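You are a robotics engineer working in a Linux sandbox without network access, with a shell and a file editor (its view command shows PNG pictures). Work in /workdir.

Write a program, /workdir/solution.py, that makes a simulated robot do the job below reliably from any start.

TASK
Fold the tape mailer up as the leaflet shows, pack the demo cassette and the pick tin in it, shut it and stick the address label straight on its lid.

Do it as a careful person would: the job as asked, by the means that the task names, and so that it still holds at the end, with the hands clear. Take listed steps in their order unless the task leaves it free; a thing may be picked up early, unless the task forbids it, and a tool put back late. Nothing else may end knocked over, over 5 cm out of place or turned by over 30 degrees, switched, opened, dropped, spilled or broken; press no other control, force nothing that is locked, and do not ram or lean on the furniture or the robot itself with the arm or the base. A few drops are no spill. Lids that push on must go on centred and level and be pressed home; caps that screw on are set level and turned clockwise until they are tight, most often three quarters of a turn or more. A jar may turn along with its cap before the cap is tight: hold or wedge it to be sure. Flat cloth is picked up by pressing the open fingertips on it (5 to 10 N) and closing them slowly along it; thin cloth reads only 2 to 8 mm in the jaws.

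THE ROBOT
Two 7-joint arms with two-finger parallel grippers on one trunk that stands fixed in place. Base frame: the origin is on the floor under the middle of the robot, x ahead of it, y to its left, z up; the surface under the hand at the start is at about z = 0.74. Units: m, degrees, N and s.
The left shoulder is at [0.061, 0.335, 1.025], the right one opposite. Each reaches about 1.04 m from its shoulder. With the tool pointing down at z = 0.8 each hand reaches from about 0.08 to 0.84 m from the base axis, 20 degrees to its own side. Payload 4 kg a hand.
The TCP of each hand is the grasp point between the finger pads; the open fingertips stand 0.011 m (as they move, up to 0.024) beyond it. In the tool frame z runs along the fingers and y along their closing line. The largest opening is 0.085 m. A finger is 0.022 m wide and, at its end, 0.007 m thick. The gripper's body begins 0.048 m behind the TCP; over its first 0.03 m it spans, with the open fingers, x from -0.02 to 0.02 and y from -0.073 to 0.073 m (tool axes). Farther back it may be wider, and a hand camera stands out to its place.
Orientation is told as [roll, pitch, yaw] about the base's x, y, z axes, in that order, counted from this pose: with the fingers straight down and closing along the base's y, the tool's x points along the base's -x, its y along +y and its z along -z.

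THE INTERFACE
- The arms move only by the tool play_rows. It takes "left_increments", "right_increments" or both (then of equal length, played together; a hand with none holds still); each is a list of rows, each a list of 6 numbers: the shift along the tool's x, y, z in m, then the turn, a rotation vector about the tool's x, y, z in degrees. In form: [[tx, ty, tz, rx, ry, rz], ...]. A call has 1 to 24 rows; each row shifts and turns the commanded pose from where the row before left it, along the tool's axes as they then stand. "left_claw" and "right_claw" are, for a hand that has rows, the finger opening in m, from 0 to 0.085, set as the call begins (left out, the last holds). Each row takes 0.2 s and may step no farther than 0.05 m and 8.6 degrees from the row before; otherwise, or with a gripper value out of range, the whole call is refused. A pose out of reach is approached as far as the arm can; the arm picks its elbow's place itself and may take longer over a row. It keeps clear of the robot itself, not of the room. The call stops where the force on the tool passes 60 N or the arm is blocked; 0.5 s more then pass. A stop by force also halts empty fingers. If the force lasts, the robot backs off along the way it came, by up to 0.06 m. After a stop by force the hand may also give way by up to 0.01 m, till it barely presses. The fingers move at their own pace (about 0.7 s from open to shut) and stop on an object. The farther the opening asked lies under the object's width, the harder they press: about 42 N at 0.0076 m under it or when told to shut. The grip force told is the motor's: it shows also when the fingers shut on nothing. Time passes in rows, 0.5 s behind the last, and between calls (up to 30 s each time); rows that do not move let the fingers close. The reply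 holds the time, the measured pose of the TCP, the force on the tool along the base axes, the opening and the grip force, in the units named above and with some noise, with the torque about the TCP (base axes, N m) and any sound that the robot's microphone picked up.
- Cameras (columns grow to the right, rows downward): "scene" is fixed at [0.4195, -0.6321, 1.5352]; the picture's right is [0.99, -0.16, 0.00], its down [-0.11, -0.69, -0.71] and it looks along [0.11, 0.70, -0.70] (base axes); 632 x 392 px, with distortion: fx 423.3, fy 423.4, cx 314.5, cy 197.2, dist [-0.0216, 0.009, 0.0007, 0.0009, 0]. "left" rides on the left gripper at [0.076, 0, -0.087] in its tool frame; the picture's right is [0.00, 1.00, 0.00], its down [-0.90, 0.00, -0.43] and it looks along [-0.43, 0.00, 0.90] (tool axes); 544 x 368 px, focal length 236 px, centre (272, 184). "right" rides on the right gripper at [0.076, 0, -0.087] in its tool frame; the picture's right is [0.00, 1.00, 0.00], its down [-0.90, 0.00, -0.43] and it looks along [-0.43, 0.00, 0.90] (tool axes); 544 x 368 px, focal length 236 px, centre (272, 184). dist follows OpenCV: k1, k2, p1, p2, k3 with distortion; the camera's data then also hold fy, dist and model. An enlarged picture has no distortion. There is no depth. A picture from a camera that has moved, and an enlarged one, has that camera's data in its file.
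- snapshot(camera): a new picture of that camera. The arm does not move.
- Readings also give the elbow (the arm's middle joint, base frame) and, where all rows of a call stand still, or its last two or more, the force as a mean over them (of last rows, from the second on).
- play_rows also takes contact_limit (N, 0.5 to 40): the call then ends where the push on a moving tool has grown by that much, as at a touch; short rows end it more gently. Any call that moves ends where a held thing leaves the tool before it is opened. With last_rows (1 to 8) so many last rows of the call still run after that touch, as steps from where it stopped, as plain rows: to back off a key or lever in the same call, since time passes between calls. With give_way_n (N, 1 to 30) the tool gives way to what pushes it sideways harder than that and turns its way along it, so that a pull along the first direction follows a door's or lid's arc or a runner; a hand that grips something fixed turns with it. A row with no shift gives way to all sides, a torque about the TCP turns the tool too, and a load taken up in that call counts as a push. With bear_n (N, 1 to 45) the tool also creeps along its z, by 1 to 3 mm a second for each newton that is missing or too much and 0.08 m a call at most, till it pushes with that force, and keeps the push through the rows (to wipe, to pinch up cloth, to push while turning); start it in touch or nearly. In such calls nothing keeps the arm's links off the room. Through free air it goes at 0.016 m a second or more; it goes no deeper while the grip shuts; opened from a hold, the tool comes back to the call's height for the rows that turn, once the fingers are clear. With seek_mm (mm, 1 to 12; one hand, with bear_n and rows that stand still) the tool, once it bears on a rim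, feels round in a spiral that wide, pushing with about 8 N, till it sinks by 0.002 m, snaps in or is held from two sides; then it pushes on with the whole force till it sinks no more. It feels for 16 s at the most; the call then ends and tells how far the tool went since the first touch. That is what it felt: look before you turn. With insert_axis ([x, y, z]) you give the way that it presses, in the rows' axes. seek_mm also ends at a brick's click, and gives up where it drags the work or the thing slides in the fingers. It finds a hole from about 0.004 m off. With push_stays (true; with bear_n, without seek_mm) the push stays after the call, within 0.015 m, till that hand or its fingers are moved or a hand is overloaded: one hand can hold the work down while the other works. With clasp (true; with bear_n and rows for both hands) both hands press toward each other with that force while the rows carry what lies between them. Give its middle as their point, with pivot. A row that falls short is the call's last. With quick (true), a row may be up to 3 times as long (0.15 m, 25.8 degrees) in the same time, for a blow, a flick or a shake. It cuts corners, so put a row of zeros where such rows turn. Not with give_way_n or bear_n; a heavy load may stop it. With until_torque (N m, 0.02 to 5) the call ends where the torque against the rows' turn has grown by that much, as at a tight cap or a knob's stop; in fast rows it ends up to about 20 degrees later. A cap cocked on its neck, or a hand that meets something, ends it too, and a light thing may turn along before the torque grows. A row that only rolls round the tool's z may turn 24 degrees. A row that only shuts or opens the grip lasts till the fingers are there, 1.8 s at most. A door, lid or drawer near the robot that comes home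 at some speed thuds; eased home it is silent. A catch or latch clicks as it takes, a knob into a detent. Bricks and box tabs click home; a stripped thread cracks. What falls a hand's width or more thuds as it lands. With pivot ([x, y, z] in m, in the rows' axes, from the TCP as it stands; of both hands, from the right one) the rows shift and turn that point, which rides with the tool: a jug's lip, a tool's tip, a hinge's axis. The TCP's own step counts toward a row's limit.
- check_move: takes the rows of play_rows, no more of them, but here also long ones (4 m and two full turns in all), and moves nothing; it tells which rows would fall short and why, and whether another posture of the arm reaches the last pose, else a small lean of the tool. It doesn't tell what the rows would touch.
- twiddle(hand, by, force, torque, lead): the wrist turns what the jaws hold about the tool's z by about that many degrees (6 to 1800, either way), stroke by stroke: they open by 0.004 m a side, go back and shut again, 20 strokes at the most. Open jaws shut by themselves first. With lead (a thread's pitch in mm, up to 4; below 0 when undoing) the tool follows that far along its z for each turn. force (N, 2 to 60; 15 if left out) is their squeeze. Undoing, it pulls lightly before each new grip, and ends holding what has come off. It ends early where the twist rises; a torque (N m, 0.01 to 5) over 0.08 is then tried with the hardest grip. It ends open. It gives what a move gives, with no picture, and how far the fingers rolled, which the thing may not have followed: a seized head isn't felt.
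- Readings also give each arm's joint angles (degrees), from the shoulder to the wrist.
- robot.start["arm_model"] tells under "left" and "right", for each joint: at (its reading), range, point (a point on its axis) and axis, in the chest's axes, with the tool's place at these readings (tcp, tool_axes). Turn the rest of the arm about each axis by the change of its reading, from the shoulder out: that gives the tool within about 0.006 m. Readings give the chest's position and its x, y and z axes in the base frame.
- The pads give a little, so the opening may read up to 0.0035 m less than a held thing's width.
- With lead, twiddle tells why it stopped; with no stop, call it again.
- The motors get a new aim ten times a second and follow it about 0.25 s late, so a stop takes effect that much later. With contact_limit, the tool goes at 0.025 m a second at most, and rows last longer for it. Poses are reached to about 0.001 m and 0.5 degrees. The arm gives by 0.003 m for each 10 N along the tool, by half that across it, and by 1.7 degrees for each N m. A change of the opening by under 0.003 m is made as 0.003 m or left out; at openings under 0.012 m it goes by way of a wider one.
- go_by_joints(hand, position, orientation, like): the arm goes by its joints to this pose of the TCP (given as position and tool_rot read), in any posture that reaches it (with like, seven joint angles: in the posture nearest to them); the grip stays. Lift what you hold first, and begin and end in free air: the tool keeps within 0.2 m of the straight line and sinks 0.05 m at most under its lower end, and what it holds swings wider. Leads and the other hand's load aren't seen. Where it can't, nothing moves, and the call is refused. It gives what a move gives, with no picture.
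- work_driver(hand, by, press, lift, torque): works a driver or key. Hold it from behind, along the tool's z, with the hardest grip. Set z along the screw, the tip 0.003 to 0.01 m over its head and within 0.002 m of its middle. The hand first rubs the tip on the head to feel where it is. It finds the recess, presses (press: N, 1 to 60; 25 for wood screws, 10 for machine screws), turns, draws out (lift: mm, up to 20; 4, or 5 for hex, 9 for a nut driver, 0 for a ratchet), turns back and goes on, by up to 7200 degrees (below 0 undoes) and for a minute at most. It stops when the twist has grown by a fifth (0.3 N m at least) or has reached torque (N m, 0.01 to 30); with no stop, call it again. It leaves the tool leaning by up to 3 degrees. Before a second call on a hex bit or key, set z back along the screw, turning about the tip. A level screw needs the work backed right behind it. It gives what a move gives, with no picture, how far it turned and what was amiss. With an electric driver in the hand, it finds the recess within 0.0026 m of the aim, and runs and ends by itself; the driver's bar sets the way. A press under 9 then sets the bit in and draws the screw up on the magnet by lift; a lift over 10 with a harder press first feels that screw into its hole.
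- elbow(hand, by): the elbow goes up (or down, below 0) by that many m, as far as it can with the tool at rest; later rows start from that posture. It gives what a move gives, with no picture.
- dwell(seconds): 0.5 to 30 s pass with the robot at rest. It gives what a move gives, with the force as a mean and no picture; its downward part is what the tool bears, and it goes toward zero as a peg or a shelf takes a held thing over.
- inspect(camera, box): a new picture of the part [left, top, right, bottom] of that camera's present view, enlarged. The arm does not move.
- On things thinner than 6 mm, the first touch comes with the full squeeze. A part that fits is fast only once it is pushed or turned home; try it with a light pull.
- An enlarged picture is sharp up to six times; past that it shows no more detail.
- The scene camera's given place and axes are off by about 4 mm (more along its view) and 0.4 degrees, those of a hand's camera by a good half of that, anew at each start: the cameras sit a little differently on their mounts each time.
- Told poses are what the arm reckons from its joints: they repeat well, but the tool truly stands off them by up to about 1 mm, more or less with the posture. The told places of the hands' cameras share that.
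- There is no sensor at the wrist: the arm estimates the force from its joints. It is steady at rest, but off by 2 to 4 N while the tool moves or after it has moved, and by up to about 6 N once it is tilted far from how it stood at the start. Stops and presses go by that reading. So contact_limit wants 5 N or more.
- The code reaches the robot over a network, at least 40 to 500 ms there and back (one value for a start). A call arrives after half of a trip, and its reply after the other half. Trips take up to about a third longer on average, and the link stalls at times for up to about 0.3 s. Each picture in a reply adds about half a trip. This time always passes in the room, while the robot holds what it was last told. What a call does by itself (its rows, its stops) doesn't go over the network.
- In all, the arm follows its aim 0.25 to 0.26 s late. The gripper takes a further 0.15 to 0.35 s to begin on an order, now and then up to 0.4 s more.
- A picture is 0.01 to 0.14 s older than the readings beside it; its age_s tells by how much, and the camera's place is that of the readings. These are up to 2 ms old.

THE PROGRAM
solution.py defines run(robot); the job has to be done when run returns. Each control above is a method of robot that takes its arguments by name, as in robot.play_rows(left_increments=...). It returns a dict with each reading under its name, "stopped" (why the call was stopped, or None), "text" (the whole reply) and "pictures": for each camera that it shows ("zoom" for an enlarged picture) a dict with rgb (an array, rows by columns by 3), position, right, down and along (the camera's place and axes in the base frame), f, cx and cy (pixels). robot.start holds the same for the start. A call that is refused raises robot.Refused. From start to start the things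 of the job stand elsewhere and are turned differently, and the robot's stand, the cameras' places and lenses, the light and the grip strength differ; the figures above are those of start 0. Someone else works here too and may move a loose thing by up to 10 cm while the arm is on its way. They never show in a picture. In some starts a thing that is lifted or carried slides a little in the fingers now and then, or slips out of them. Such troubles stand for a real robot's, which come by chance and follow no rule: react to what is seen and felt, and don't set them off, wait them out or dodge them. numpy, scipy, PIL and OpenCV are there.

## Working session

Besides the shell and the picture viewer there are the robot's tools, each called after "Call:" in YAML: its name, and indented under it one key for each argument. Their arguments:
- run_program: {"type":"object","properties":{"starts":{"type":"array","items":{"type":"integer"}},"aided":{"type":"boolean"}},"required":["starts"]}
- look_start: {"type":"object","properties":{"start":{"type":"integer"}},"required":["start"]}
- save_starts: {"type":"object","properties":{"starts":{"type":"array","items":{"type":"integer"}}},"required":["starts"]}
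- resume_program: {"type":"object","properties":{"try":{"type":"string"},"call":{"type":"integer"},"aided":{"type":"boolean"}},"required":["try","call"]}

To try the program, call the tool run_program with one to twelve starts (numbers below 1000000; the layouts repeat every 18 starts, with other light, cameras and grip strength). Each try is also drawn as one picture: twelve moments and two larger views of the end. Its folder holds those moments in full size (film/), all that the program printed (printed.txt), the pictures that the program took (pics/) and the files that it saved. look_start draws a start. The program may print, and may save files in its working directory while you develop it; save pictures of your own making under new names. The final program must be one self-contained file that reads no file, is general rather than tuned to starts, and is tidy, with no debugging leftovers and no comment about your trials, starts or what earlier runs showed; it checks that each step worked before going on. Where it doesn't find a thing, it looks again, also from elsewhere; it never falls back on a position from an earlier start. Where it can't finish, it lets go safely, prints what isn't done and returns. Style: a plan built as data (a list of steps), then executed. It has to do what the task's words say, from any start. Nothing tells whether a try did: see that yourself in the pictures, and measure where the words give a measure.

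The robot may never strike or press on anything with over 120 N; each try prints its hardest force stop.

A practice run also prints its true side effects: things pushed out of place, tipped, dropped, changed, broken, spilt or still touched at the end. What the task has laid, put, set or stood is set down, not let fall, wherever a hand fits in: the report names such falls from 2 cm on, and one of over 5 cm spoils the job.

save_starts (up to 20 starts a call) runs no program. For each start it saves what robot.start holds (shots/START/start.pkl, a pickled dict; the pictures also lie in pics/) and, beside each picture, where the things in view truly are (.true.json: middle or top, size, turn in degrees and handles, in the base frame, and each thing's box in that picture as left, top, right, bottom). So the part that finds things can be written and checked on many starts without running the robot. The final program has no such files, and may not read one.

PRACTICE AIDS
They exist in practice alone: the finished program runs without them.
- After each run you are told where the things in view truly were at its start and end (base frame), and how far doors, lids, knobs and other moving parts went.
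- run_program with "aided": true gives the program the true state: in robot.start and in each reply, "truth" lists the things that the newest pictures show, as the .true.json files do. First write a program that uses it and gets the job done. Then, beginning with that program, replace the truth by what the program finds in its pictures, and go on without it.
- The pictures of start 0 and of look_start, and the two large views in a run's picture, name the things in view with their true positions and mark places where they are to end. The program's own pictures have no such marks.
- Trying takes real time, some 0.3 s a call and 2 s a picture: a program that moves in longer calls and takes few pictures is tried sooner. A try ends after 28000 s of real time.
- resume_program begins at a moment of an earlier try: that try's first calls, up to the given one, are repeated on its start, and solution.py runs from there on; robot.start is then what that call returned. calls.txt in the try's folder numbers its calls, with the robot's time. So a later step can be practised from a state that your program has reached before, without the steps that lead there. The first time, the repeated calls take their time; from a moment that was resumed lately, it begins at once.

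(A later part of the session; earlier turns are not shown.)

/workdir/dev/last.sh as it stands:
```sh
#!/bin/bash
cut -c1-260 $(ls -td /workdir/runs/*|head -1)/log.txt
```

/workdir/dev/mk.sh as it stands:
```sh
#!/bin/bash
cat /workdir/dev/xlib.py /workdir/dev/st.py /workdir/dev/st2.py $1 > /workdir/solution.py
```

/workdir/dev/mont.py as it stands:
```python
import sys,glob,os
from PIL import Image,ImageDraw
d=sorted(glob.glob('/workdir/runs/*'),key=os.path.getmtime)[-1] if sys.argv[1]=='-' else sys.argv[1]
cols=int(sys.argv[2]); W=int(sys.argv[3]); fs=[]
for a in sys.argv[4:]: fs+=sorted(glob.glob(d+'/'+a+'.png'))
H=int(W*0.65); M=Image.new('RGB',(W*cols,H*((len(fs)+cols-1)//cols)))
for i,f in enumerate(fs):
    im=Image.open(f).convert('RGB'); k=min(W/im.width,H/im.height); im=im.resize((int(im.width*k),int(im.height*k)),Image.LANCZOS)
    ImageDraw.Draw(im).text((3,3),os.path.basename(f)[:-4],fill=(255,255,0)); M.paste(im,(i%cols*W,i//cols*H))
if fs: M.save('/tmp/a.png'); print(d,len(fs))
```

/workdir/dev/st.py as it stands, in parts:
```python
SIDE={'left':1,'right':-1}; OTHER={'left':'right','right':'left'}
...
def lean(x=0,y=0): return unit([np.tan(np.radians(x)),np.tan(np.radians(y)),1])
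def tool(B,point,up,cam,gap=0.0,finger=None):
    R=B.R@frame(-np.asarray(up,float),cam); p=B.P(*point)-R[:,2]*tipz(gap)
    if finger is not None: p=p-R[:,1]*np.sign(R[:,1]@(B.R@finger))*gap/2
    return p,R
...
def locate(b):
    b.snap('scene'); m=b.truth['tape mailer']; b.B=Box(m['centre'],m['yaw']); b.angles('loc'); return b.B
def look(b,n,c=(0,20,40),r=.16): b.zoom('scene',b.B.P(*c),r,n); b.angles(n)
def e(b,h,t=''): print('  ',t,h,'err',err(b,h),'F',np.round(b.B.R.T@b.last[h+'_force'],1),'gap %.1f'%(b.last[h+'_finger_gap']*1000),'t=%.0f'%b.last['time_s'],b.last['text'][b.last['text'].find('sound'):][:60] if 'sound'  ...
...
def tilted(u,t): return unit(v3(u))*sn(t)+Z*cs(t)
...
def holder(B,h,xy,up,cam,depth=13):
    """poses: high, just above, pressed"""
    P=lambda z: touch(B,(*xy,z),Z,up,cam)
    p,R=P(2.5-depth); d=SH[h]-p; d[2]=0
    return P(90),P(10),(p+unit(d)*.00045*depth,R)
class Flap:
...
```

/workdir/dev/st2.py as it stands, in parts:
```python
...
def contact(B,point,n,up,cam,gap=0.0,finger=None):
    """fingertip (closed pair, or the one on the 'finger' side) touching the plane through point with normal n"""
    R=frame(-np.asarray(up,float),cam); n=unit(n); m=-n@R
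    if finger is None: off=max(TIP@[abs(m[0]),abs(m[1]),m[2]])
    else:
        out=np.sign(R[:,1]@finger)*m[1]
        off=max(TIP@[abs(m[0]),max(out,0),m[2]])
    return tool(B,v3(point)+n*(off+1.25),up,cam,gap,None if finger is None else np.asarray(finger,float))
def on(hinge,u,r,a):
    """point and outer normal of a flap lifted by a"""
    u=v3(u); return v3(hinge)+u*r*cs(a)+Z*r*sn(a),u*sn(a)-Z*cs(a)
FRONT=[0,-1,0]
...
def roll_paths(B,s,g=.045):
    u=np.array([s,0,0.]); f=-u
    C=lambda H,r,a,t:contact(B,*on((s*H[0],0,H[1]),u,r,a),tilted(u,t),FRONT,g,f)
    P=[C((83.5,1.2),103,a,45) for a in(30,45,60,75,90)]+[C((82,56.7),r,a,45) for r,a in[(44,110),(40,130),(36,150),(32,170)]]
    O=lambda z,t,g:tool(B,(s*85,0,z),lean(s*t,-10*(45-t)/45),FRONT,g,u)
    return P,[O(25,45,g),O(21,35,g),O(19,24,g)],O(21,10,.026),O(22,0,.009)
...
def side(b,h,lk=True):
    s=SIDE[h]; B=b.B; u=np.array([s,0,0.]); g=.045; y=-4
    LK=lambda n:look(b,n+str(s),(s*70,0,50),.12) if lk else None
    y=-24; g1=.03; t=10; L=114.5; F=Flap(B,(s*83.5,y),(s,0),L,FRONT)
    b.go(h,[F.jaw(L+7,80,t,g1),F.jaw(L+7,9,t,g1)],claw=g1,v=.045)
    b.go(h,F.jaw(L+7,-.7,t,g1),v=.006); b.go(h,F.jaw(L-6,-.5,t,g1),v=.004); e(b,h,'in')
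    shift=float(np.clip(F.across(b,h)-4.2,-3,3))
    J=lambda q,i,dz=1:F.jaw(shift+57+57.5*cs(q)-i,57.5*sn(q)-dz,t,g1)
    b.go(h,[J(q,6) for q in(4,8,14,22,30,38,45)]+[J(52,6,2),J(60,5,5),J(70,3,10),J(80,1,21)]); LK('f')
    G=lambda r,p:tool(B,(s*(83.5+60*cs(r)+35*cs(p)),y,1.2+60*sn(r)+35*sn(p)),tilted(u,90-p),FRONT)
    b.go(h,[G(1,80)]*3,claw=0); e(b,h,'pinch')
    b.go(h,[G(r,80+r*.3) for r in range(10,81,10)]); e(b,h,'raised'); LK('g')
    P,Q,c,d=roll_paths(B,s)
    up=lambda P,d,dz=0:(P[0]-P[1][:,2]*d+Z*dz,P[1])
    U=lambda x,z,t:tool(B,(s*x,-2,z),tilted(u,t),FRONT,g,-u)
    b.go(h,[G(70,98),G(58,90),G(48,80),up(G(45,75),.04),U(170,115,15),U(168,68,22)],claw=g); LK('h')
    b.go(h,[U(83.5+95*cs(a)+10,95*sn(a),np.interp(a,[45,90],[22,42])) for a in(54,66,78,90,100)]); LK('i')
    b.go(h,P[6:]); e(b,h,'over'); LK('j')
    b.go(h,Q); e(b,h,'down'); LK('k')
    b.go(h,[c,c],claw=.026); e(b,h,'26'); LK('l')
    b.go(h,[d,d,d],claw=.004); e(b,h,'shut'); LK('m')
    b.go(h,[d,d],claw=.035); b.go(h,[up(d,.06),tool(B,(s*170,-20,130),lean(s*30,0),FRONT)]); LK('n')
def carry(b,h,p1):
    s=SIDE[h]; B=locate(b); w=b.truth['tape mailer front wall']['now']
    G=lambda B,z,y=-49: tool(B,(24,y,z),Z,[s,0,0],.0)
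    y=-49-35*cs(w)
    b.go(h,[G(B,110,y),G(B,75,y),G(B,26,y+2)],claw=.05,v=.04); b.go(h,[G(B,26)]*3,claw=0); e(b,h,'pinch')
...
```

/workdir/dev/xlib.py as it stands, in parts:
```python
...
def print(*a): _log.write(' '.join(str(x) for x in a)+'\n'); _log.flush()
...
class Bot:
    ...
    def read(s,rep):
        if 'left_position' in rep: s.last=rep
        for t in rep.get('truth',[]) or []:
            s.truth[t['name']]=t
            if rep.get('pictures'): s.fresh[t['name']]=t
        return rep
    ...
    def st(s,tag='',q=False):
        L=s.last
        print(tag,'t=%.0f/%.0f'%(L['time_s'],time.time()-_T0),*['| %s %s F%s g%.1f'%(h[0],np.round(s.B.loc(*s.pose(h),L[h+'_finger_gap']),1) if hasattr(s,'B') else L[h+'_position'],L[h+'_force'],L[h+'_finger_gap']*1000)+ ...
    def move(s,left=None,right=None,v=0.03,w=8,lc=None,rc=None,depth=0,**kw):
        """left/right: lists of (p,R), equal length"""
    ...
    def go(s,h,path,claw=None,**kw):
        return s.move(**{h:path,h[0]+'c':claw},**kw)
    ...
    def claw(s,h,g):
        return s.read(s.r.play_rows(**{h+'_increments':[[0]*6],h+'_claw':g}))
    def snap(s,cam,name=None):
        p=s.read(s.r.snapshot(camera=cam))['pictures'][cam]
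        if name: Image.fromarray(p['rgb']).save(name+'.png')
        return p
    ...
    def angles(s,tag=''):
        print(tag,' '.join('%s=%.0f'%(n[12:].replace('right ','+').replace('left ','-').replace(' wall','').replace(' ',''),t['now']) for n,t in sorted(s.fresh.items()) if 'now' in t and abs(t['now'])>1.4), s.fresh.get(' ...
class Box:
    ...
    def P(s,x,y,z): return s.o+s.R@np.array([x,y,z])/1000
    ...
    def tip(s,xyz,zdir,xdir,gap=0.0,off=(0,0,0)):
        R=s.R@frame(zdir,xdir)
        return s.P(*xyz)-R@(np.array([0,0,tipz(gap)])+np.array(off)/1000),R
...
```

```bash
cd /workdir/dev; ./last.sh; python3 mont.py - 4 400 '[a-e]*1'
```

```text
loc back=68 front=68 +backear=90 +frontear=90 +inner=131 +outer=90 +walltop=16 [0.42, 0.03, 0.741] 90.0
   moved left err [-3.8  0.   0.1] F [-11.2   1.4  -0.1] gap 31.6 t=140 
   shut left err [-3.2 -0.4  0.2] F [-9.6  1.4 -0.7] gap 18.8 t=141 
25.9
a1 back=68 front=68 +backear=90 +frontear=90 +inner=127 +outer=91 +walltop=35 [0.421, 0.032, 0.741] 90.0
   down left err [ 0.8 -0.3  4.9] F [-2.1  3.1  9.6] gap 10.8 t=143 
26.0
b01 back=68 front=68 +backear=90 +frontear=90 +inner=124 +outer=90 +walltop=54 [0.421, 0.032, 0.741] 90.0
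   down left err [ 1.6 -0.4 10.1] F [ 0.9  5.2 20.4] gap 9.2 t=145 
26.7
b11 back=68 front=68 +backear=90 +frontear=90 +inner=122 +outer=90 +walltop=58 [0.421, 0.032, 0.741] 90.0
   down left err [ 1.6 -0.4 16. ] F [ 3.   8.  34.7] gap 9.2 t=146 
26.5
b21 back=68 front=68 +backear=90 +frontear=90 +inner=121 +outer=90 +walltop=58 [0.421, 0.032, 0.741] 90.0
   open left err [ 1.5 -0.7 16.5] F [-1.  -0.6 -0.5] gap 30.0 t=149 
c1 back=68 front=68 +backear=89 +frontear=89 +inner=114 +outer=89 +walltop=47 [0.421, 0.032, 0.741] 90.0
d1 back=68 front=68 +inner=76 +walltop=31 [0.421, 0.032, 0.741] 90.0
 back=68 front=68 +inner=76 +walltop=31 [0.421, 0.032, 0.741] 90.0
/workdir/runs/033_start9 7
```

View /tmp/a.png

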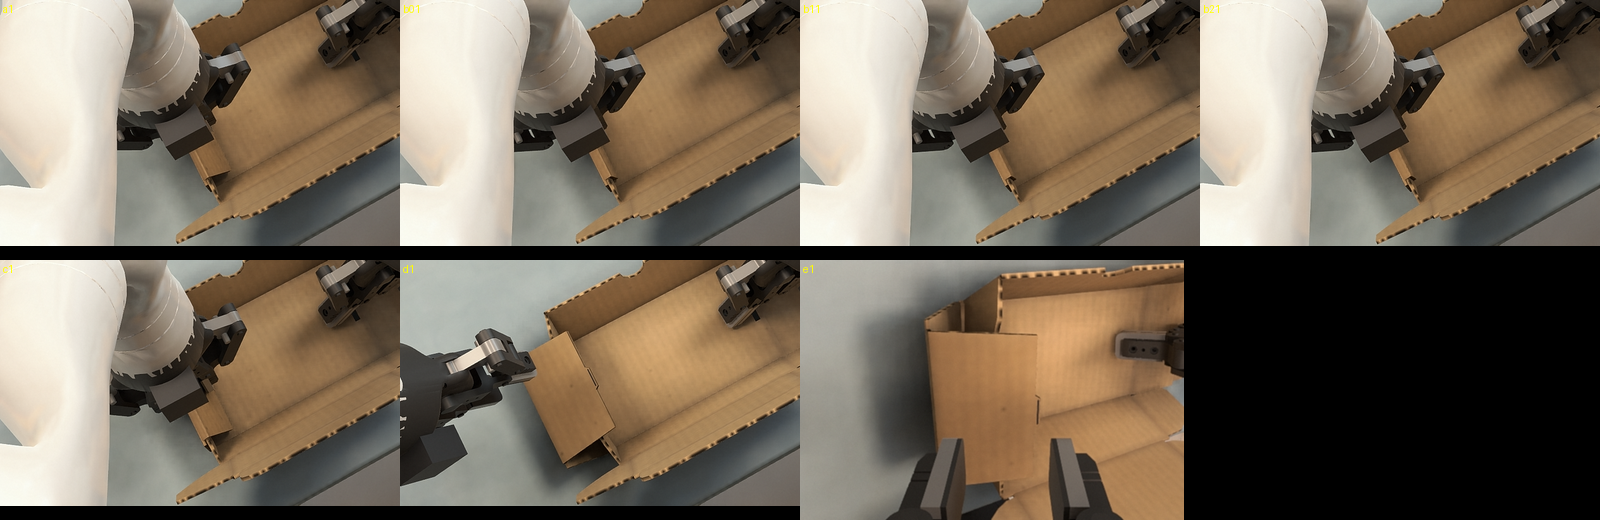

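```bash
cd /workdir; python3 - <<E
import json,glob
for f in glob.glob('/workdir/shots/9/pics/*.true.json'):
    t=json.load(open(f))
    L=t if isinstance(t,list) else t.get('things',t)
    for x in L:
        if 'right' in x['name'] or 'mailer' not in x['name'] or 'left' not in x['name']: print(f[-20:-10],{k:v for k,v in x.items() if k not in('box',)})
E
```

```text
/000_scene {'name': 'tape mailer', 'centre': [0.494, 0.085, 0.741], 'size': [0.166, 0.098, 0.003], 'yaw': 153.0, 'tilt': 0, 'foot_top_z': [0.74, 0.743]}
/000_scene {'name': 'demo cassette', 'centre': [0.575, 0.369, 0.786], 'size': [0.109, 0.017, 0.07], 'yaw': 9.0, 'tilt': 0, 'foot_top_z': [0.751, 0.821]}
/000_scene {'name': 'tape mailer inside', 'top': [0.492, 0.082, 0.743], 'size': [0.122, 0.071], 'yaw': 153.0}
/000_scene {'name': 'pick tin', 'centre': [0.587, 0.3, 0.76], 'size': [0.058, 0.04, 0.018], 'yaw': 9.0, 'tilt': 0, 'foot_top_z': [0.751, 0.769]}
/000_scene {'name': 'address label', 'centre': [0.46, -0.27, 0.816], 'size': [0.08, 0.056, 0.0], 'yaw': -75.0, 'tilt': 0, 'foot_top_z': [0.815, 0.816]}
/000_scene {'name': 'order board', 'centre': [0.58, 0.339, 0.751], 'size': [0.14, 0.15, 0.023], 'yaw': 9.0, 'tilt': 0, 'foot_top_z': [0.74, 0.763]}
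/000_scene {'name': 'tape mailer right front ear', 'centre': [0.438, 0.198, 0.741], 'handles': [[0.422, 0.202, 0.741]], 'moves': 'turns', 'axis': [0.45, 0.89, 0.0], 'pivot': [0.458, 0.191, 0.741], 'now': -0.0, 'shut_open': [90.0, 0.0]}
/000_scene {'name': 'tape mailer front wall', 'centre': [0.529, 0.153, 0.741], 'moves': 'turns', 'axis': [0.89, -0.45, 0.0], 'pivot': [0.516, 0.129, 0.741], 'now': 0.0, 'shut_open': [90.0, 0.0]}
/000_scene {'name': 'tape mailer lid', 'centre': [0.426, -0.05, 0.741], 'moves': 'turns', 'axis': [-0.89, 0.45, 0.0], 'pivot': [0.447, -0.007, 0.741], 'now': -0.0, 'shut_open': [90.0, 0.0]}
/000_scene {'name': 'tape mailer tuck flap', 'centre': [0.393, -0.113, 0.741], 'handles': [[0.386, -0.127, 0.741]], 'moves': 'turns', 'axis': [-0.89, 0.45, 0.0], 'pivot': [0.404, -0.092, 0.741], 'now': -0.0, 'shut_open': [90.0, 0.0]}
/000_scene {'name': 'label feeder', 'centre': [0.513, -0.256, 0.777], 'size': [0.12, 0.118, 0.075], 'yaw': -75.0, 'tilt': 0, 'foot_top_z': [0.74, 0.815]}
/000_scene {'name': 'tape mailer back wall', 'centre': [0.46, 0.017, 0.741], 'moves': 'turns', 'axis': [-0.89, 0.45, 0.0], 'pivot': [0.472, 0.042, 0.741], 'now': -0.0, 'shut_open': [90.0, 0.0]}
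/000_scene {'name': 'tape mailer right outer wall', 'centre': [0.395, 0.136, 0.741], 'moves': 'turns', 'axis': [0.45, 0.89, 0.0], 'pivot': [0.42, 0.123, 0.741], 'now': -0.0, 'shut_open': [90.0, 0.0]}
/000_right {'name': 'tape mailer', 'centre': [0.494, 0.085, 0.741], 'size': [0.166, 0.098, 0.003], 'yaw': 153.0, 'tilt': 0, 'foot_top_z': [0.74, 0.743]}
/000_right {'name': 'demo cassette', 'centre': [0.575, 0.369, 0.786], 'size': [0.109, 0.017, 0.07], 'yaw': 9.0, 'tilt': 0, 'foot_top_z': [0.751, 0.821]}
/000_right {'name': 'tape mailer inside', 'top': [0.492, 0.082, 0.743], 'size': [0.122, 0.071], 'yaw': 153.0}
/000_right {'name': 'pick tin', 'centre': [0.587, 0.3, 0.76], 'size': [0.058, 0.04, 0.018], 'yaw': 9.0, 'tilt': 0, 'foot_top_z': [0.751, 0.769]}
/000_right {'name': 'address label', 'centre': [0.46, -0.27, 0.816], 'size': [0.08, 0.056, 0.0], 'yaw': -75.0, 'tilt': 0, 'foot_top_z': [0.815, 0.816]}
/000_right {'name': 'order board', 'centre': [0.58, 0.339, 0.751], 'size': [0.14, 0.15, 0.023], 'yaw': 9.0, 'tilt': 0, 'foot_top_z': [0.74, 0.763]}
/000_right {'name': 'tape mailer right front ear', 'centre': [0.438, 0.198, 0.741], 'handles': [[0.422, 0.202, 0.741]], 'moves': 'turns', 'axis': [0.45, 0.89, 0.0], 'pivot': [0.458, 0.191, 0.741], 'now': -0.0, 'shut_open': [90.0, 0.0]}
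/000_right {'name': 'tape mailer front wall', 'centre': [0.529, 0.153, 0.741], 'moves': 'turns', 'axis': [0.89, -0.45, 0.0], 'pivot': [0.516, 0.129, 0.741], 'now': 0.0, 'shut_open': [90.0, 0.0]}
/000_right {'name': 'tape mailer lid', 'centre': [0.426, -0.05, 0.741], 'moves': 'turns', 'axis': [-0.89, 0.45, 0.0], 'pivot': [0.447, -0.007, 0.741], 'now': -0.0, 'shut_open': [90.0, 0.0]}
/000_right {'name': 'tape mailer tuck flap', 'centre': [0.393, -0.113, 0.741], 'handles': [[0.386, -0.127, 0.741]], 'moves': 'turns', 'axis': [-0.89, 0.45, 0.0], 'pivot': [0.404, -0.092, 0.741], 'now': -0.0, 'shut_open': [90.0, 0.0]}
/000_right {'name': 'label feeder', 'centre': [0.513, -0.256, 0.777], 'size': [0.12, 0.118, 0.075], 'yaw': -75.0, 'tilt': 0, 'foot_top_z': [0.74, 0.815]}
/000_right {'name': 'tape mailer back wall', 'centre': [0.46, 0.017, 0.741], 'moves': 'turns', 'axis': [-0.89, 0.45, 0.0], 'pivot': [0.472, 0.042, 0.741], 'now': -0.0, 'shut_open': [90.0, 0.0]}
/000_right {'name': 'tape mailer right outer wall', 'centre': [0.395, 0.136, 0.741], 'moves': 'turns', 'axis': [0.45, 0.89, 0.0], 'pivot': [0.42, 0.123, 0.741], 'now': -0.0, 'shut_open': [90.0, 0.0]}
s/000_left {'name': 'tape mailer', 'centre': [0.494, 0.085, 0.741], 'size': [0.166, 0.098, 0.003], 'yaw': 153.0, 'tilt': 0, 'foot_top_z': [0.74, 0.743]}
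s/000_left {'name': 'demo cassette', 'centre': [0.575, 0.369, 0.786], 'size': [0.109, 0.017, 0.07], 'yaw': 9.0, 'tilt': 0, 'foot_top_z': [0.751, 0.821]}
s/000_left {'name': 'tape mailer inside', 'top': [0.492, 0.082, 0.743], 'size': [0.122, 0.071], 'yaw': 153.0}
s/000_left {'name': 'pick tin', 'centre': [0.587, 0.3, 0.76], 'size': [0.058, 0.04, 0.018], 'yaw': 9.0, 'tilt': 0, 'foot_top_z': [0.751, 0.769]}
s/000_left {'name': 'address label', 'centre': [0.46, -0.27, 0.816], 'size': [0.08, 0.056, 0.0], 'yaw': -75.0, 'tilt': 0, 'foot_top_z': [0.815, 0.816]}
s/000_left {'name': 'order board', 'centre': [0.58, 0.339, 0.751], 'size': [0.14, 0.15, 0.023], 'yaw': 9.0, 'tilt': 0, 'foot_top_z': [0.74, 0.763]}
s/000_left {'name': 'tape mailer right front ear', 'centre': [0.438, 0.198, 0.741], 'handles': [[0.422, 0.202, 0.741]], 'moves': 'turns', 'axis': [0.45, 0.89, 0.0], 'pivot': [0.458, 0.191, 0.741], 'now': -0.0, 'shut_open': [90.0, 0.0]}
s/000_left {'name': 'tape mailer front wall', 'centre': [0.529, 0.153, 0.741], 'moves': 'turns', 'axis': [0.89, -0.45, 0.0], 'pivot': [0.516, 0.129, 0.741], 'now': 0.0, 'shut_open': [90.0, 0.0]}
s/000_left {'name': 'tape mailer lid', 'centre': [0.426, -0.05, 0.741], 'moves': 'turns', 'axis': [-0.89, 0.45, 0.0], 'pivot': [0.447, -0.007, 0.741], 'now': -0.0, 'shut_open': [90.0, 0.0]}
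s/000_left {'name': 'tape mailer tuck flap', 'centre': [0.393, -0.113, 0.741], 'handles': [[0.386, -0.127, 0.741]], 'moves': 'turns', 'axis': [-0.89, 0.45, 0.0], 'pivot': [0.404, -0.092, 0.741], 'now': -0.0, 'shut_open': [90.0, 0.0]}
s/000_left {'name': 'label feeder', 'centre': [0.513, -0.256, 0.777], 'size': [0.12, 0.118, 0.075], 'yaw': -75.0, 'tilt': 0, 'foot_top_z': [0.74, 0.815]}
s/000_left {'name': 'tape mailer back wall', 'centre': [0.46, 0.017, 0.741], 'moves': 'turns', 'axis': [-0.89, 0.45, 0.0], 'pivot': [0.472, 0.042, 0.741], 'now': -0.0, 'shut_open': [90.0, 0.0]}
s/000_left {'name': 'tape mailer right outer wall', 'centre': [0.395, 0.136, 0.741], 'moves': 'turns', 'axis': [0.45, 0.89, 0.0], 'pivot': [0.42, 0.123, 0.741], 'now': -0.0, 'shut_open': [90.0, 0.0]}
```

```bash
cd /workdir/dev
python3 - <<'E'
s=open('st2.py').read()
s=s.replace("""    b.go(h,[c,c],claw=.026); e(b,h,'26'); LK('l')
    b.go(h,[d,d,d],claw=.004); e(b,h,'shut'); LK('m')
    b.go(h,[d,d],claw=.035); b.go(h,[up(d,.06),tool(B,(s*170,-20,130),lean(s*30,0),FRONT)]); LK('n')
""","""    b.go(h,[c,c],claw=.026); e(b,h,'26'); LK('l')
def nudge(b,h):
    s=SIDE[h]; B=b.B
    T=lambda x,y,z,fw=0:tool(B,(s*x,y,z),lean(s*42,fw),FRONT)
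    b.go(h,[T(120,-20,90),T(110,-95,80),T(60,-95,33),T(60,-59,33),T(60,-95,36),T(110,-95,80)],claw=0); look(b,'nf',(s*70,0,50),.12)
    b.go(h,[T(150,0,100,-10),T(150,115,90,-10),T(95,115,85,-10),T(95,57,92,-5),T(95,95,95,-10),T(150,95,95,-10),T(170,0,100)]); look(b,'nb',(s*70,0,50),.12)
""")
open('st2.py','w').write(s)
E
cat > e25.py <<'E'
def run(robot):
    b=Bot(robot); B=locate(b); hold=holder(B,'right',(-52,-8),lean(-35,-5),FRONT); b.cmd['right']=hold[2]
    h='left'; s=1; P,Q,c,d=roll_paths(B,s); LK=lambda n:look(b,n+str(s),(s*70,0,50),.1)
    b.st(); nudge(b,h); side(b,h)
    dz=lambda P,z:(P[0]+Z*z/1000,P[1])
    b.claw(h,.03); b.go(h,dz(d,6)); e(b,h,'moved')
    b.claw(h,0); e(b,h,'shut'); print(b.last['left_finger_force']); LK('m')
    for i,z in enumerate((0,-6,-12)):
        b.go(h,dz(d,z),v=.003); e(b,h,'down'); print(b.last['left_finger_force']); LK('n%d'%i)
    b.claw(h,.03); e(b,h,'open'); LK('o')
E
./mk.sh e25.py
```

```text
(no output)
```

Call:
resume_program:
  try: "026_start9"
  call: 61
  aided: true

```text
start 9: the program ran to its end; ended at 158 s after 36 calls; force stops 0; side effects: post box is still touched; post box right inner is still touched; picture: runs/034_start9/film.png
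truly, at the start (base frame, m): tape mailer middle [0.494, 0.085, 0.741], turned 153.0 degrees; demo cassette middle [0.575, 0.369, 0.786], turned 9.0 degrees; tape mailer inside top [0.492, 0.082, 0.743], turned 153.0 degrees; pick tin middle [0.587, 0.3, 0.76], turned 9.0 degrees; address label middle [0.46, -0.27, 0.816], turned -75.0 degrees; order board middle [0.58, 0.339, 0.751], turned 9.0 degrees; tape mailer right front ear middle [0.438, 0.198, 0.741], turned to -0.0 degrees (shut 90.0, open 0.0); tape mailer front wall middle [0.529, 0.153, 0.741], turned to 0.0 degrees (shut 90.0, open 0.0); tape mailer lid middle [0.426, -0.05, 0.741], turned to -0.0 degrees (shut 90.0, open 0.0); tape mailer left lid wing middle [0.507, -0.091, 0.741], turned to 0.0 degrees (shut 90.0, open 0.0); tape mailer tuck flap middle [0.393, -0.113, 0.741], turned to -0.0 degrees (shut 90.0, open 0.0); tape mailer left front ear middle [0.618, 0.107, 0.741], turned to -0.0 degrees (shut 90.0, open 0.0); label feeder middle [0.513, -0.256, 0.777], turned -75.0 degrees; tape mailer back wall middle [0.46, 0.017, 0.741], turned to -0.0 degrees (shut 90.0, open 0.0); tape mailer right outer wall middle [0.395, 0.136, 0.741], turned to -0.0 degrees (shut 90.0, open 0.0); tape mailer left back ear middle [0.55, -0.027, 0.741], turned to 0.0 degrees (shut 90.0, open 0.0)
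truly, at the end (base frame, m): tape mailer middle [0.42, 0.031, 0.741], turned 90.0 degrees; demo cassette middle [0.575, 0.369, 0.786], turned 9.0 degrees; tape mailer inside top [0.416, 0.031, 0.743], turned 90.0 degrees; pick tin middle [0.587, 0.3, 0.76], turned 9.0 degrees; address label middle [0.46, -0.27, 0.816], turned -75.0 degrees; tape mailer right wall top middle [0.42, 0.112, 0.799], turned to 42.4 degrees (shut 90.0, open 0.0); tape mailer right inner wall middle [0.42, 0.1, 0.776], turned to 117.2 degrees (shut 90.0, open 0.0); tape mailer right outer wall middle [0.42, 0.114, 0.769], turned to 89.8 degrees (shut 90.0, open 0.0); tape mailer right front ear middle [0.458, 0.111, 0.773], turned to 89.4 degrees (shut 90.0, open 0.0); tape mailer right back ear middle [0.384, 0.111, 0.772], turned to 89.4 degrees (shut 90.0, open 0.0); tape mailer left outer wall middle [0.42, -0.08, 0.742], turned to 0.6 degrees (shut 90.0, open 0.0); tape mailer left front ear middle [0.478, -0.07, 0.766], turned to -0.5 degrees (shut 90.0, open 0.0); tape mailer left back ear middle [0.364, -0.07, 0.766], turned to -0.6 degrees (shut 90.0, open 0.0); tape mailer left wall top middle [0.42, -0.111, 0.742], turned to -0.0 degrees (shut 90.0, open 0.0); tape mailer front wall middle [0.479, 0.031, 0.767], turned to 70.0 degrees (shut 90.0, open 0.0); tape mailer right lid wing middle [0.351, 0.122, 0.842], turned to 1.4 degrees (shut 90.0, open 0.0)
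truly, parts that move: tape mailer right front ear turns from 90 (shut) to 0 (open) degrees: -0 at the start, -0 to 93.5 on the way, 89.4 at the end; tape mailer front wall turns from 90 (shut) to 0 (open) degrees: 0 at the start, 0 to 73.9 on the way, 70 at the end; tape mailer lid turns from 90 (shut) to 0 (open) degrees: -0 at the start, -0 to 8.3 on the way, 8.3 at the end; tape mailer left lid wing turns from 90 (shut) to 0 (open) degrees: 0 at the start, -0.4 to 0 on the way, -0.4 at the end; tape mailer tuck flap turns from 90 (shut) to 0 (open) degrees: -0 at the start, -0 to -0 on the way, -0 at the end; tape mailer left front ear turns from 90 (shut) to 0 (open) degrees: -0 at the start, -0.5 to -0 on the way, -0.5 at the end; tape mailer back wall turns from 90 (shut) to 0 (open) degrees: -0 at the start, -0 to 76.2 on the way, 73.4 at the end; tape mailer right outer wall turns from 90 (shut) to 0 (open) degrees: -0 at the start, -0 to 91.5 on the way, 89.8 at the end
```

```bash
cd /workdir/dev; ./last.sh; python3 mont.py - 4 400 'nf' 'nb' 'g1' 'k1' 'l1' 'n21' 'o1'
```

```text
loc back=68 front=68 lid=8 [0.42, 0.03, 0.741] 90.0
 t=112/7 | l [167.5  22.8 114.6] F[-0.8, 0.4, -0.3] g0.0 | r [-54.6  -4.6   4.2] F[0.2, -0.2, 21.1] g0.0
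nf back=68 front=74 lid=8 +frontear=79 [0.42, 0.03, 0.741] 90.0
nb back=76 front=74 +lidwing=2 [0.42, 0.03, 0.741] 90.0
   in left err [ 4.4 -0.1  1.9] F [8.3 0.8 4.5] gap 31.6 t=128 
f1 back=76 front=74 +backear=80 +frontear=79 +inner=81 +walltop=7 [0.42, 0.03, 0.741] 90.0
   pinch left err [0.3 0.5 0.4] F [ 2.  -0.4  0.9] gap 3.2 t=132 
   raised left err [0.1 0.7 0.2] F [ 0.8 -1.9 -3.2] gap 3.2 t=134 
g1 back=75 front=72 +frontear=86 +inner=24 +lidwing=2 +outer=80 [0.42, 0.03, 0.742] 90.0
h1 back=75 front=72 +inner=39 +outer=38 +walltop=2 [0.42, 0.03, 0.741] 90.0
i1 front=72 +backear=82 +frontear=81 +inner=59 +lidwing=2 +outer=68 +walltop=5 [0.42, 0.03, 0.741] 90.0
   over left err [0.9 0.8 0.4] F [2.1 0.1 2.4] gap 45.2 t=142 
j1 front=71 +backear=94 +frontear=94 +inner=80 +lidwing=2 +outer=92 +walltop=10 [0.42, 0.03, 0.741] 90.0
   down left err [0.1 1.  0.6] F [0.9 0.  0.2] gap 45.2 t=144 
k1 front=71 +backear=89 +frontear=89 +inner=115 +lidwing=2 +outer=88 +walltop=10 [0.42, 0.03, 0.741] 90.0
   26 left err [-1.6  1.5  0.4] F [-3.8  1.2  1.5] gap 28.8 t=146 
l1 back=73 front=71 +backear=90 +frontear=90 +inner=129 +outer=90 +walltop=19 [0.42, 0.03, 0.741] 90.0
   moved left err [-3.8  1.   1.6] F [-7.8  1.  -0.7] gap 32.1 t=149 
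   shut left err [-4.3  0.8  1.6] F [-8.2 -0.   0. ] gap 18.8 t=150 
26.1
m1 front=71 +backear=90 +frontear=90 +inner=126 +lidwing=2 +outer=90 +walltop=36 [0.42, 0.031, 0.741] 90.0
   down left err [-1.8  0.9  7. ] F [-2.5  2.5 12.1] gap 13.6 t=152 
27.1
n01 front=71 +backear=90 +frontear=90 +inner=123 +outer=90 +walltop=47 [0.42, 0.031, 0.741] 90.0
   down left err [-0.8  0.8 12. ] F [ 0.4  3.7 22.5] gap 11.2 t=154 
26.8
n11 front=71 +backear=90 +frontear=90 +inner=123 +outer=90 +walltop=53 [0.42, 0.031, 0.741] 90.0
   down left err [ 0.4  0.6 17.4] F [ 4.   7.3 37.1] gap 9.2 t=155 
26.7
n21 front=70 +backear=90 +frontear=90 +inner=122 +outer=90 +walltop=56 [0.42, 0.031, 0.741] 90.0
   open left err [ 0.  -0.6 17.4] F [-1.5 -0.7  0. ] gap 30.4 t=157 
o1 front=70 +backear=89 +frontear=89 +inner=117 +outer=90 +walltop=42 [0.42, 0.031, 0.741] 90.0
/workdir/runs/034_start9 7
```

```bash
cd /workdir/dev
tail -4 ../runs/034_start9/calls.txt
cat > e26.py <<'E'
def run(robot):
    b=Bot(robot); B=locate(b); hold=holder(B,'right',(-52,-8),lean(-35,-5),FRONT); b.cmd['right']=hold[2]
    h='left'; s=1; LK=lambda n:look(b,n+str(s),(s*70,0,50),.1)
    T=lambda x,y,z,t:tool(B,(s*x,y,z),lean(0,-t),FRONT)
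    b.go(h,[T(76,0,30,10),T(76,25,33,44)]); e(b,h,'tilted'); LK('a')
    b.claw(h,.021); b.go(h,T(77.5,25,33,44)); e(b,h,'21'); LK('b')
    for i,z in enumerate((27,22,17,12,7)):
        b.go(h,T(77.5,25,z,44),v=.003); e(b,h,'down'); LK('c%d'%i)
        if b.last['left_force'][2]>22: break
    b.claw(h,.014); e(b,h,'14'); LK('d')
    b.claw(h,.009); e(b,h,'9'); LK('e'); print(b.last['text'])
    b.claw(h,.03); e(b,h,'open'); b.go(h,T(76,25,35,44)); LK('o')
E
./mk.sh e26.py
```

```text
94 155.1 s play_rows
95 155.3 s inspect
96 157.3 s play_rows
97 157.6 s inspect
```

Call:
resume_program:
  try: "034_start9"
  call: 97
  aided: true

```text
start 9: the program ran to its end; ended at 174 s after 18 calls; force stops 0; side effects: post box is still touched; post box right roll is still touched; post box right inner is still touched; picture: runs/035_start9/film.png
truly, at the start (base frame, m): tape mailer middle [0.494, 0.085, 0.741], turned 153.0 degrees; demo cassette middle [0.575, 0.369, 0.786], turned 9.0 degrees; tape mailer inside top [0.492, 0.082, 0.743], turned 153.0 degrees; pick tin middle [0.587, 0.3, 0.76], turned 9.0 degrees; address label middle [0.46, -0.27, 0.816], turned -75.0 degrees; order board middle [0.58, 0.339, 0.751], turned 9.0 degrees; tape mailer right front ear middle [0.438, 0.198, 0.741], turned to -0.0 degrees (shut 90.0, open 0.0); tape mailer front wall middle [0.529, 0.153, 0.741], turned to 0.0 degrees (shut 90.0, open 0.0); tape mailer lid middle [0.426, -0.05, 0.741], turned to -0.0 degrees (shut 90.0, open 0.0); tape mailer left lid wing middle [0.507, -0.091, 0.741], turned to 0.0 degrees (shut 90.0, open 0.0); tape mailer tuck flap middle [0.393, -0.113, 0.741], turned to -0.0 degrees (shut 90.0, open 0.0); tape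 mailer left front ear middle [0.618, 0.107, 0.741], turned to -0.0 degrees (shut 90.0, open 0.0); label feeder middle [0.513, -0.256, 0.777], turned -75.0 degrees; tape mailer back wall middle [0.46, 0.017, 0.741], turned to -0.0 degrees (shut 90.0, open 0.0); tape mailer right outer wall middle [0.395, 0.136, 0.741], turned to -0.0 degrees (shut 90.0, open 0.0); tape mailer left back ear middle [0.55, -0.027, 0.741], turned to 0.0 degrees (shut 90.0, open 0.0)
truly, at the end (base frame, m): tape mailer middle [0.42, 0.031, 0.741], turned 90.0 degrees; demo cassette middle [0.575, 0.369, 0.786], turned 9.0 degrees; tape mailer inside top [0.416, 0.031, 0.743], turned 90.0 degrees; address label middle [0.46, -0.27, 0.816], turned -75.0 degrees; tape mailer right inner wall middle [0.419, 0.101, 0.776], turned to 118.5 degrees (shut 90.0, open 0.0); tape mailer right outer wall middle [0.419, 0.114, 0.769], turned to 89.9 degrees (shut 90.0, open 0.0); tape mailer right wall top middle [0.419, 0.112, 0.799], turned to 43.9 degrees (shut 90.0, open 0.0); tape mailer right back ear middle [0.385, 0.111, 0.772], turned to 89.4 degrees (shut 90.0, open 0.0); tape mailer right front ear middle [0.458, 0.111, 0.773], turned to 89.5 degrees (shut 90.0, open 0.0); tape mailer left outer wall middle [0.42, -0.08, 0.742], turned to 0.5 degrees (shut 90.0, open 0.0); tape mailer left front ear middle [0.479, -0.07, 0.766], turned to -0.5 degrees (shut 90.0, open 0.0); tape mailer left back ear middle [0.365, -0.071, 0.767], turned to -0.6 degrees (shut 90.0, open 0.0); tape mailer left wall top middle [0.42, -0.111, 0.742], turned to -0.0 degrees (shut 90.0, open 0.0); tape mailer front wall middle [0.478, 0.031, 0.767], turned to 69.2 degrees (shut 90.0, open 0.0); tape mailer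 right lid wing middle [0.353, 0.122, 0.842], turned to 1.4 degrees (shut 90.0, open 0.0); tape mailer back wall middle [0.364, 0.03, 0.768], turned to 75.8 degrees (shut 90.0, open 0.0)
truly, parts that move: tape mailer right front ear turns from 90 (shut) to 0 (open) degrees: -0 at the start, -0 to 93.5 on the way, 89.5 at the end; tape mailer front wall turns from 90 (shut) to 0 (open) degrees: 0 at the start, 0 to 73.9 on the way, 69.2 at the end; tape mailer lid turns from 90 (shut) to 0 (open) degrees: -0 at the start, -0 to 8.3 on the way, 8.3 at the end; tape mailer left lid wing turns from 90 (shut) to 0 (open) degrees: 0 at the start, -0.4 to 0 on the way, -0.4 at the end; tape mailer tuck flap turns from 90 (shut) to 0 (open) degrees: -0 at the start, -0 to -0 on the way, -0 at the end; tape mailer left front ear turns from 90 (shut) to 0 (open) degrees: -0 at the start, -0.5 to -0 on the way, -0.5 at the end; tape mailer back wall turns from 90 (shut) to 0 (open) degrees: -0 at the start, -0 to 76.2 on the way, 75.8 at the end; tape mailer right outer wall turns from 90 (shut) to 0 (open) degrees: -0 at the start, -0 to 91.5 on the way, 89.9 at the end
```

```bash
cd /workdir/dev; ./last.sh | grep -v -e '^right' -e '^chest' -e '^left_[jepw]'; python3 mont.py - 3 400 'b1' 'c2*' 'c3*' 'e1' 'o1'
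```

```text
loc front=70 +backear=89 +frontear=89 +inner=117 +outer=90 +walltop=42 [0.42, 0.031, 0.741] 90.0
   tilted left err [ -0.2   0.7 -15.2] F [-1.2  0.1  4. ] gap 30.4 t=160 
a1 back=74 front=70 +backear=90 +frontear=90 +inner=121 +outer=90 +walltop=40 [0.42, 0.031, 0.741] 90.0
   21 left err [ -2.8   0.5 -15.3] F [-4.8 -1.2  4.2] gap 22.4 t=163 
b1 back=74 front=70 +backear=90 +frontear=90 +inner=121 +outer=90 +walltop=44 [0.42, 0.031, 0.741] 90.0
   down left err [ -2.3   0.7 -10.1] F [-2.8  0.8 16.7] gap 22.0 t=164 
c01 back=75 front=70 +backear=90 +frontear=90 +inner=120 +outer=90 +walltop=46 [0.42, 0.031, 0.741] 90.0
   down left err [-2.9  0.2 -6. ] F [-1.   3.7 25.2] gap 22.0 t=166 
c11 back=75 front=70 +backear=90 +frontear=89 +inner=118 +outer=90 +walltop=48 [0.42, 0.031, 0.741] 90.0
   14 left err [-2.7 -0.2 -6.6] F [-0.   3.8 20.9] gap 19.6 t=168 
d1 back=75 front=70 +backear=90 +frontear=90 +inner=120 +outer=90 +walltop=48 [0.42, 0.031, 0.741] 90.0
   9 left err [-1.2 -0.4 -6.7] F [ 2.1  3.2 24.4] gap 16.0 t=169 
e1 back=75 front=70 +backear=90 +frontear=90 +inner=123 +outer=90 +walltop=49 [0.42, 0.031, 0.741] 90.0
time_s: 169.3
left_tool_rot: [-0.4, -41.9, 180.0]
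left_force: [-3.2, 2.1, 24.4]
left_mean force: [-3.32, 1.6, 23.85]
left_finger_gap: 0.016
left_finger_force: 21.7
left joints allow a turn about the tool's z of: [240.0, -190.0]
   open left err [-1.4 -0.2 -5.8] F [-1.   0.8  0.7] gap 29.5 t=172 
o1 front=69 +backear=89 +frontear=90 +inner=118 +outer=90 +walltop=44 [0.42, 0.031, 0.741] 90.0
/workdir/runs/035_start9 3
```

```bash
cd /workdir/dev; python3 mont.py - 2 700 'c11' 'e1'
```

```text
/workdir/runs/035_start9 2
```

View /tmp/a.png

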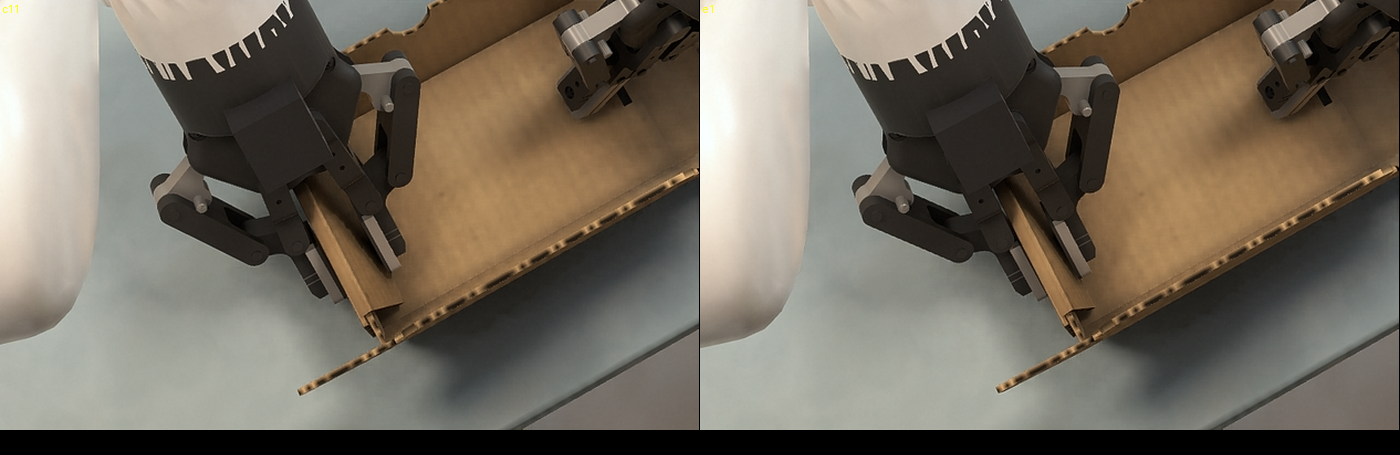

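```bash
cd /workdir/dev
cat > e27.py <<'E'
def run(robot):
    b=Bot(robot); B=locate(b); h='left'; o='right'; u=np.array([0,-1.,0]); cam=[1,0,0]
    hold=holder(B,o,(-120,0),lean(-35,0),FRONT)
    F=Flap(B,(24,-49),(0,-1),55.5,cam)
    b.move(left=[F.tip(45,90,10)]*3+[F.tip(45,90,10),F.tip(42,38,10)],right=[tool(B,(-170,0,150),lean(-35,0),FRONT),hold[0],hold[0],hold[1],hold[2]],lc=0,rc=0,v=.03)
    A=lambda a:contact(B,*on((24,-49,1.2),u,45,a),tilted(u,10),cam)
    def rest(n): b.go(h,[A(120),A(100),F.tip(45,47,10)]); b.snap('scene'); b.angles(n)
    for n,top,wait in(('a',146,0),('a2',146,0),('b',100,30),('c',146,5),('d',146,30),('e',146,30),('f',146,60)):
        b.go(h,[A(a) for a in(90,100,110,125,140,146) if a<=top]); b.snap('scene'); b.angles(n+' at')
        while wait: b.read(b.r.dwell(seconds=min(wait,30))); wait-=min(wait,30)
        rest(n+' rest'); b.st()
    b.read(b.r.dwell(seconds=30)); b.snap('scene'); b.angles('later'); b.st()
E
./mk.sh e27.py
```

```text
(no output)
```

Call:
resume_program:
  try: "019_start9"
  call: 23
  aided: true

```text
start 9: the program ran to its end; ended at 271 s after 40 calls; force stops 0; side effects: post box left side is still touched; picture: runs/036_start9/film.png
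truly, at the start (base frame, m): tape mailer middle [0.494, 0.085, 0.741], turned 153.0 degrees; demo cassette middle [0.575, 0.369, 0.786], turned 9.0 degrees; tape mailer inside top [0.492, 0.082, 0.743], turned 153.0 degrees; pick tin middle [0.587, 0.3, 0.76], turned 9.0 degrees; address label middle [0.46, -0.27, 0.816], turned -75.0 degrees; order board middle [0.58, 0.339, 0.751], turned 9.0 degrees; tape mailer right front ear middle [0.438, 0.198, 0.741], turned to -0.0 degrees (shut 90.0, open 0.0); tape mailer front wall middle [0.529, 0.153, 0.741], turned to 0.0 degrees (shut 90.0, open 0.0); tape mailer lid middle [0.426, -0.05, 0.741], turned to -0.0 degrees (shut 90.0, open 0.0); tape mailer left lid wing middle [0.507, -0.091, 0.741], turned to 0.0 degrees (shut 90.0, open 0.0); tape mailer tuck flap middle [0.393, -0.113, 0.741], turned to -0.0 degrees (shut 90.0, open 0.0); tape mailer left front ear middle [0.618, 0.107, 0.741], turned to -0.0 degrees (shut 90.0, open 0.0); label feeder middle [0.513, -0.256, 0.777], turned -75.0 degrees; tape mailer back wall middle [0.46, 0.017, 0.741], turned to -0.0 degrees (shut 90.0, open 0.0); tape mailer right outer wall middle [0.395, 0.136, 0.741], turned to -0.0 degrees (shut 90.0, open 0.0); tape mailer left back ear middle [0.55, -0.027, 0.741], turned to 0.0 degrees (shut 90.0, open 0.0)
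truly, at the end (base frame, m): tape mailer middle [0.525, 0.039, 0.741], turned 91.0 degrees; demo cassette middle [0.575, 0.369, 0.786], turned 9.0 degrees; tape mailer inside top [0.521, 0.039, 0.743], turned 91.0 degrees; pick tin middle [0.587, 0.3, 0.76], turned 9.0 degrees; address label middle [0.46, -0.27, 0.816], turned -75.0 degrees; tape mailer left wall top middle [0.528, -0.103, 0.741], turned to 0.9 degrees (shut 90.0, open 0.0); tape mailer left outer wall middle [0.527, -0.072, 0.741], turned to -0.1 degrees (shut 90.0, open 0.0); tape mailer left inner wall middle [0.529, -0.133, 0.742], turned to -0.0 degrees (shut 90.0, open 0.0); tape mailer left front ear middle [0.58, -0.061, 0.767], turned to -1.1 degrees (shut 90.0, open 0.0); tape mailer front wall middle [0.578, 0.04, 0.768], turned to 81.3 degrees (shut 90.0, open 0.0); tape mailer left back ear middle [0.452, -0.064, 0.742], turned to 0.2 degrees (shut 90.0, open 0.0); tape mailer right front ear middle [0.575, 0.141, 0.767], turned to -1.1 degrees (shut 90.0, open 0.0); tape mailer right outer wall middle [0.522, 0.15, 0.742], turned to -0.0 degrees (shut 90.0, open 0.0); tape mailer back wall middle [0.448, 0.037, 0.741], turned to 0.0 degrees (shut 90.0, open 0.0); tape mailer left lid wing middle [0.375, -0.057, 0.742], turned to 0.1 degrees (shut 90.0, open 0.0); label feeder middle [0.513, -0.256, 0.777], turned -75.0 degrees
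truly, parts that move: tape mailer right front ear turns from 90 (shut) to 0 (open) degrees: -0 at the start, -4.9 to -0 on the way, -1.1 at the end; tape mailer front wall turns from 90 (shut) to 0 (open) degrees: 0 at the start, 0 to 138.3 on the way, 81.3 at the end; tape mailer lid turns from 90 (shut) to 0 (open) degrees: -0 at the start, -0 to -0 on the way, -0 at the end; tape mailer left lid wing turns from 90 (shut) to 0 (open) degrees: 0 at the start, 0 to 0.2 on the way, 0.1 at the end; tape mailer tuck flap turns from 90 (shut) to 0 (open) degrees: -0 at the start, -0 to -0 on the way, -0 at the end; tape mailer left front ear turns from 90 (shut) to 0 (open) degrees: -0 at the start, -4.9 to -0 on the way, -1.1 at the end; tape mailer back wall turns from 90 (shut) to 0 (open) degrees: -0 at the start, -0 to 0.2 on the way, 0 at the end; tape mailer right outer wall turns from 90 (shut) to 0 (open) degrees: -0 at the start, -0 to 0.2 on the way, -0 at the end
```

```bash
cd /workdir/dev; ./last.sh | cut -c1-90
```

```text
loc front=74 [0.529, 0.039, 0.742] 90.0
a at front=138 -frontear=-4 +frontear=-3 [0.528, 0.039, 0.741] 90.0
a rest front=76 [0.527, 0.039, 0.741] 90.0
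 t=54/36 | l [ 23.8 -93.4  47.2] F[0.5, -0.9, -0.6] g0.0 | r [-120.8    2.4    4.1] F[0.5,
a2 at front=138 -frontear=-4 +frontear=-3 [0.527, 0.039, 0.741] 91.0
a2 rest front=78 [0.527, 0.039, 0.741] 91.0
 t=59/51 | l [ 23.8 -93.9  47. ] F[0.6, -0.8, -0.2] g0.0 | r [-120.8    2.5    4.1] F[0.4,
b at front=95 [0.527, 0.039, 0.741] 91.0
b rest front=78 [0.527, 0.039, 0.741] 91.0
 t=93/124 | l [ 24.3 -94.1  46.8] F[-0.3, 0.2, -1.6] g0.0 | r [-120.8    2.6    4.1] F[-0.
c at front=138 -frontear=-3 +frontear=-3 [0.527, 0.039, 0.741] 91.0
c rest front=81 [0.526, 0.039, 0.741] 91.0
 t=103/151 | l [ 24.  -93.8  47.2] F[-1.1, 0.0, -0.3] g0.0 | r [-120.9    2.9    4. ] F[-0
d at front=138 -frontear=-3 +frontear=-3 [0.526, 0.039, 0.741] 91.0
d rest front=81 [0.525, 0.039, 0.741] 91.0
 t=138/222 | l [ 24.2 -94.   47.2] F[-0.2, -1.1, -1.2] g0.0 | r [-120.9    3.1    4. ] F[-
e at front=137 -frontear=-3 +frontear=-2 [0.525, 0.039, 0.741] 91.0
e rest front=81 [0.525, 0.039, 0.741] 91.0
 t=173/286 | l [ 24.  -94.3  47.5] F[0.0, -1.1, -0.7] g0.0 | r [-120.9    3.1    4. ] F[-0
f at front=137 -frontear=-3 +frontear=-2 [0.525, 0.039, 0.741] 91.0
f rest front=81 [0.525, 0.039, 0.741] 91.0
 t=239/396 | l [ 23.9 -94.1  47.4] F[0.7, -0.5, -1.0] g0.0 | r [-120.9    3.2    4. ] F[-0
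later front=81 [0.525, 0.039, 0.741] 91.0
 t=270/435 | l [ 23.7 -94.1  47.7] F[0.6, -0.5, -1.1] g0.0 | r [-120.9    3.2    4. ] F[-0
```

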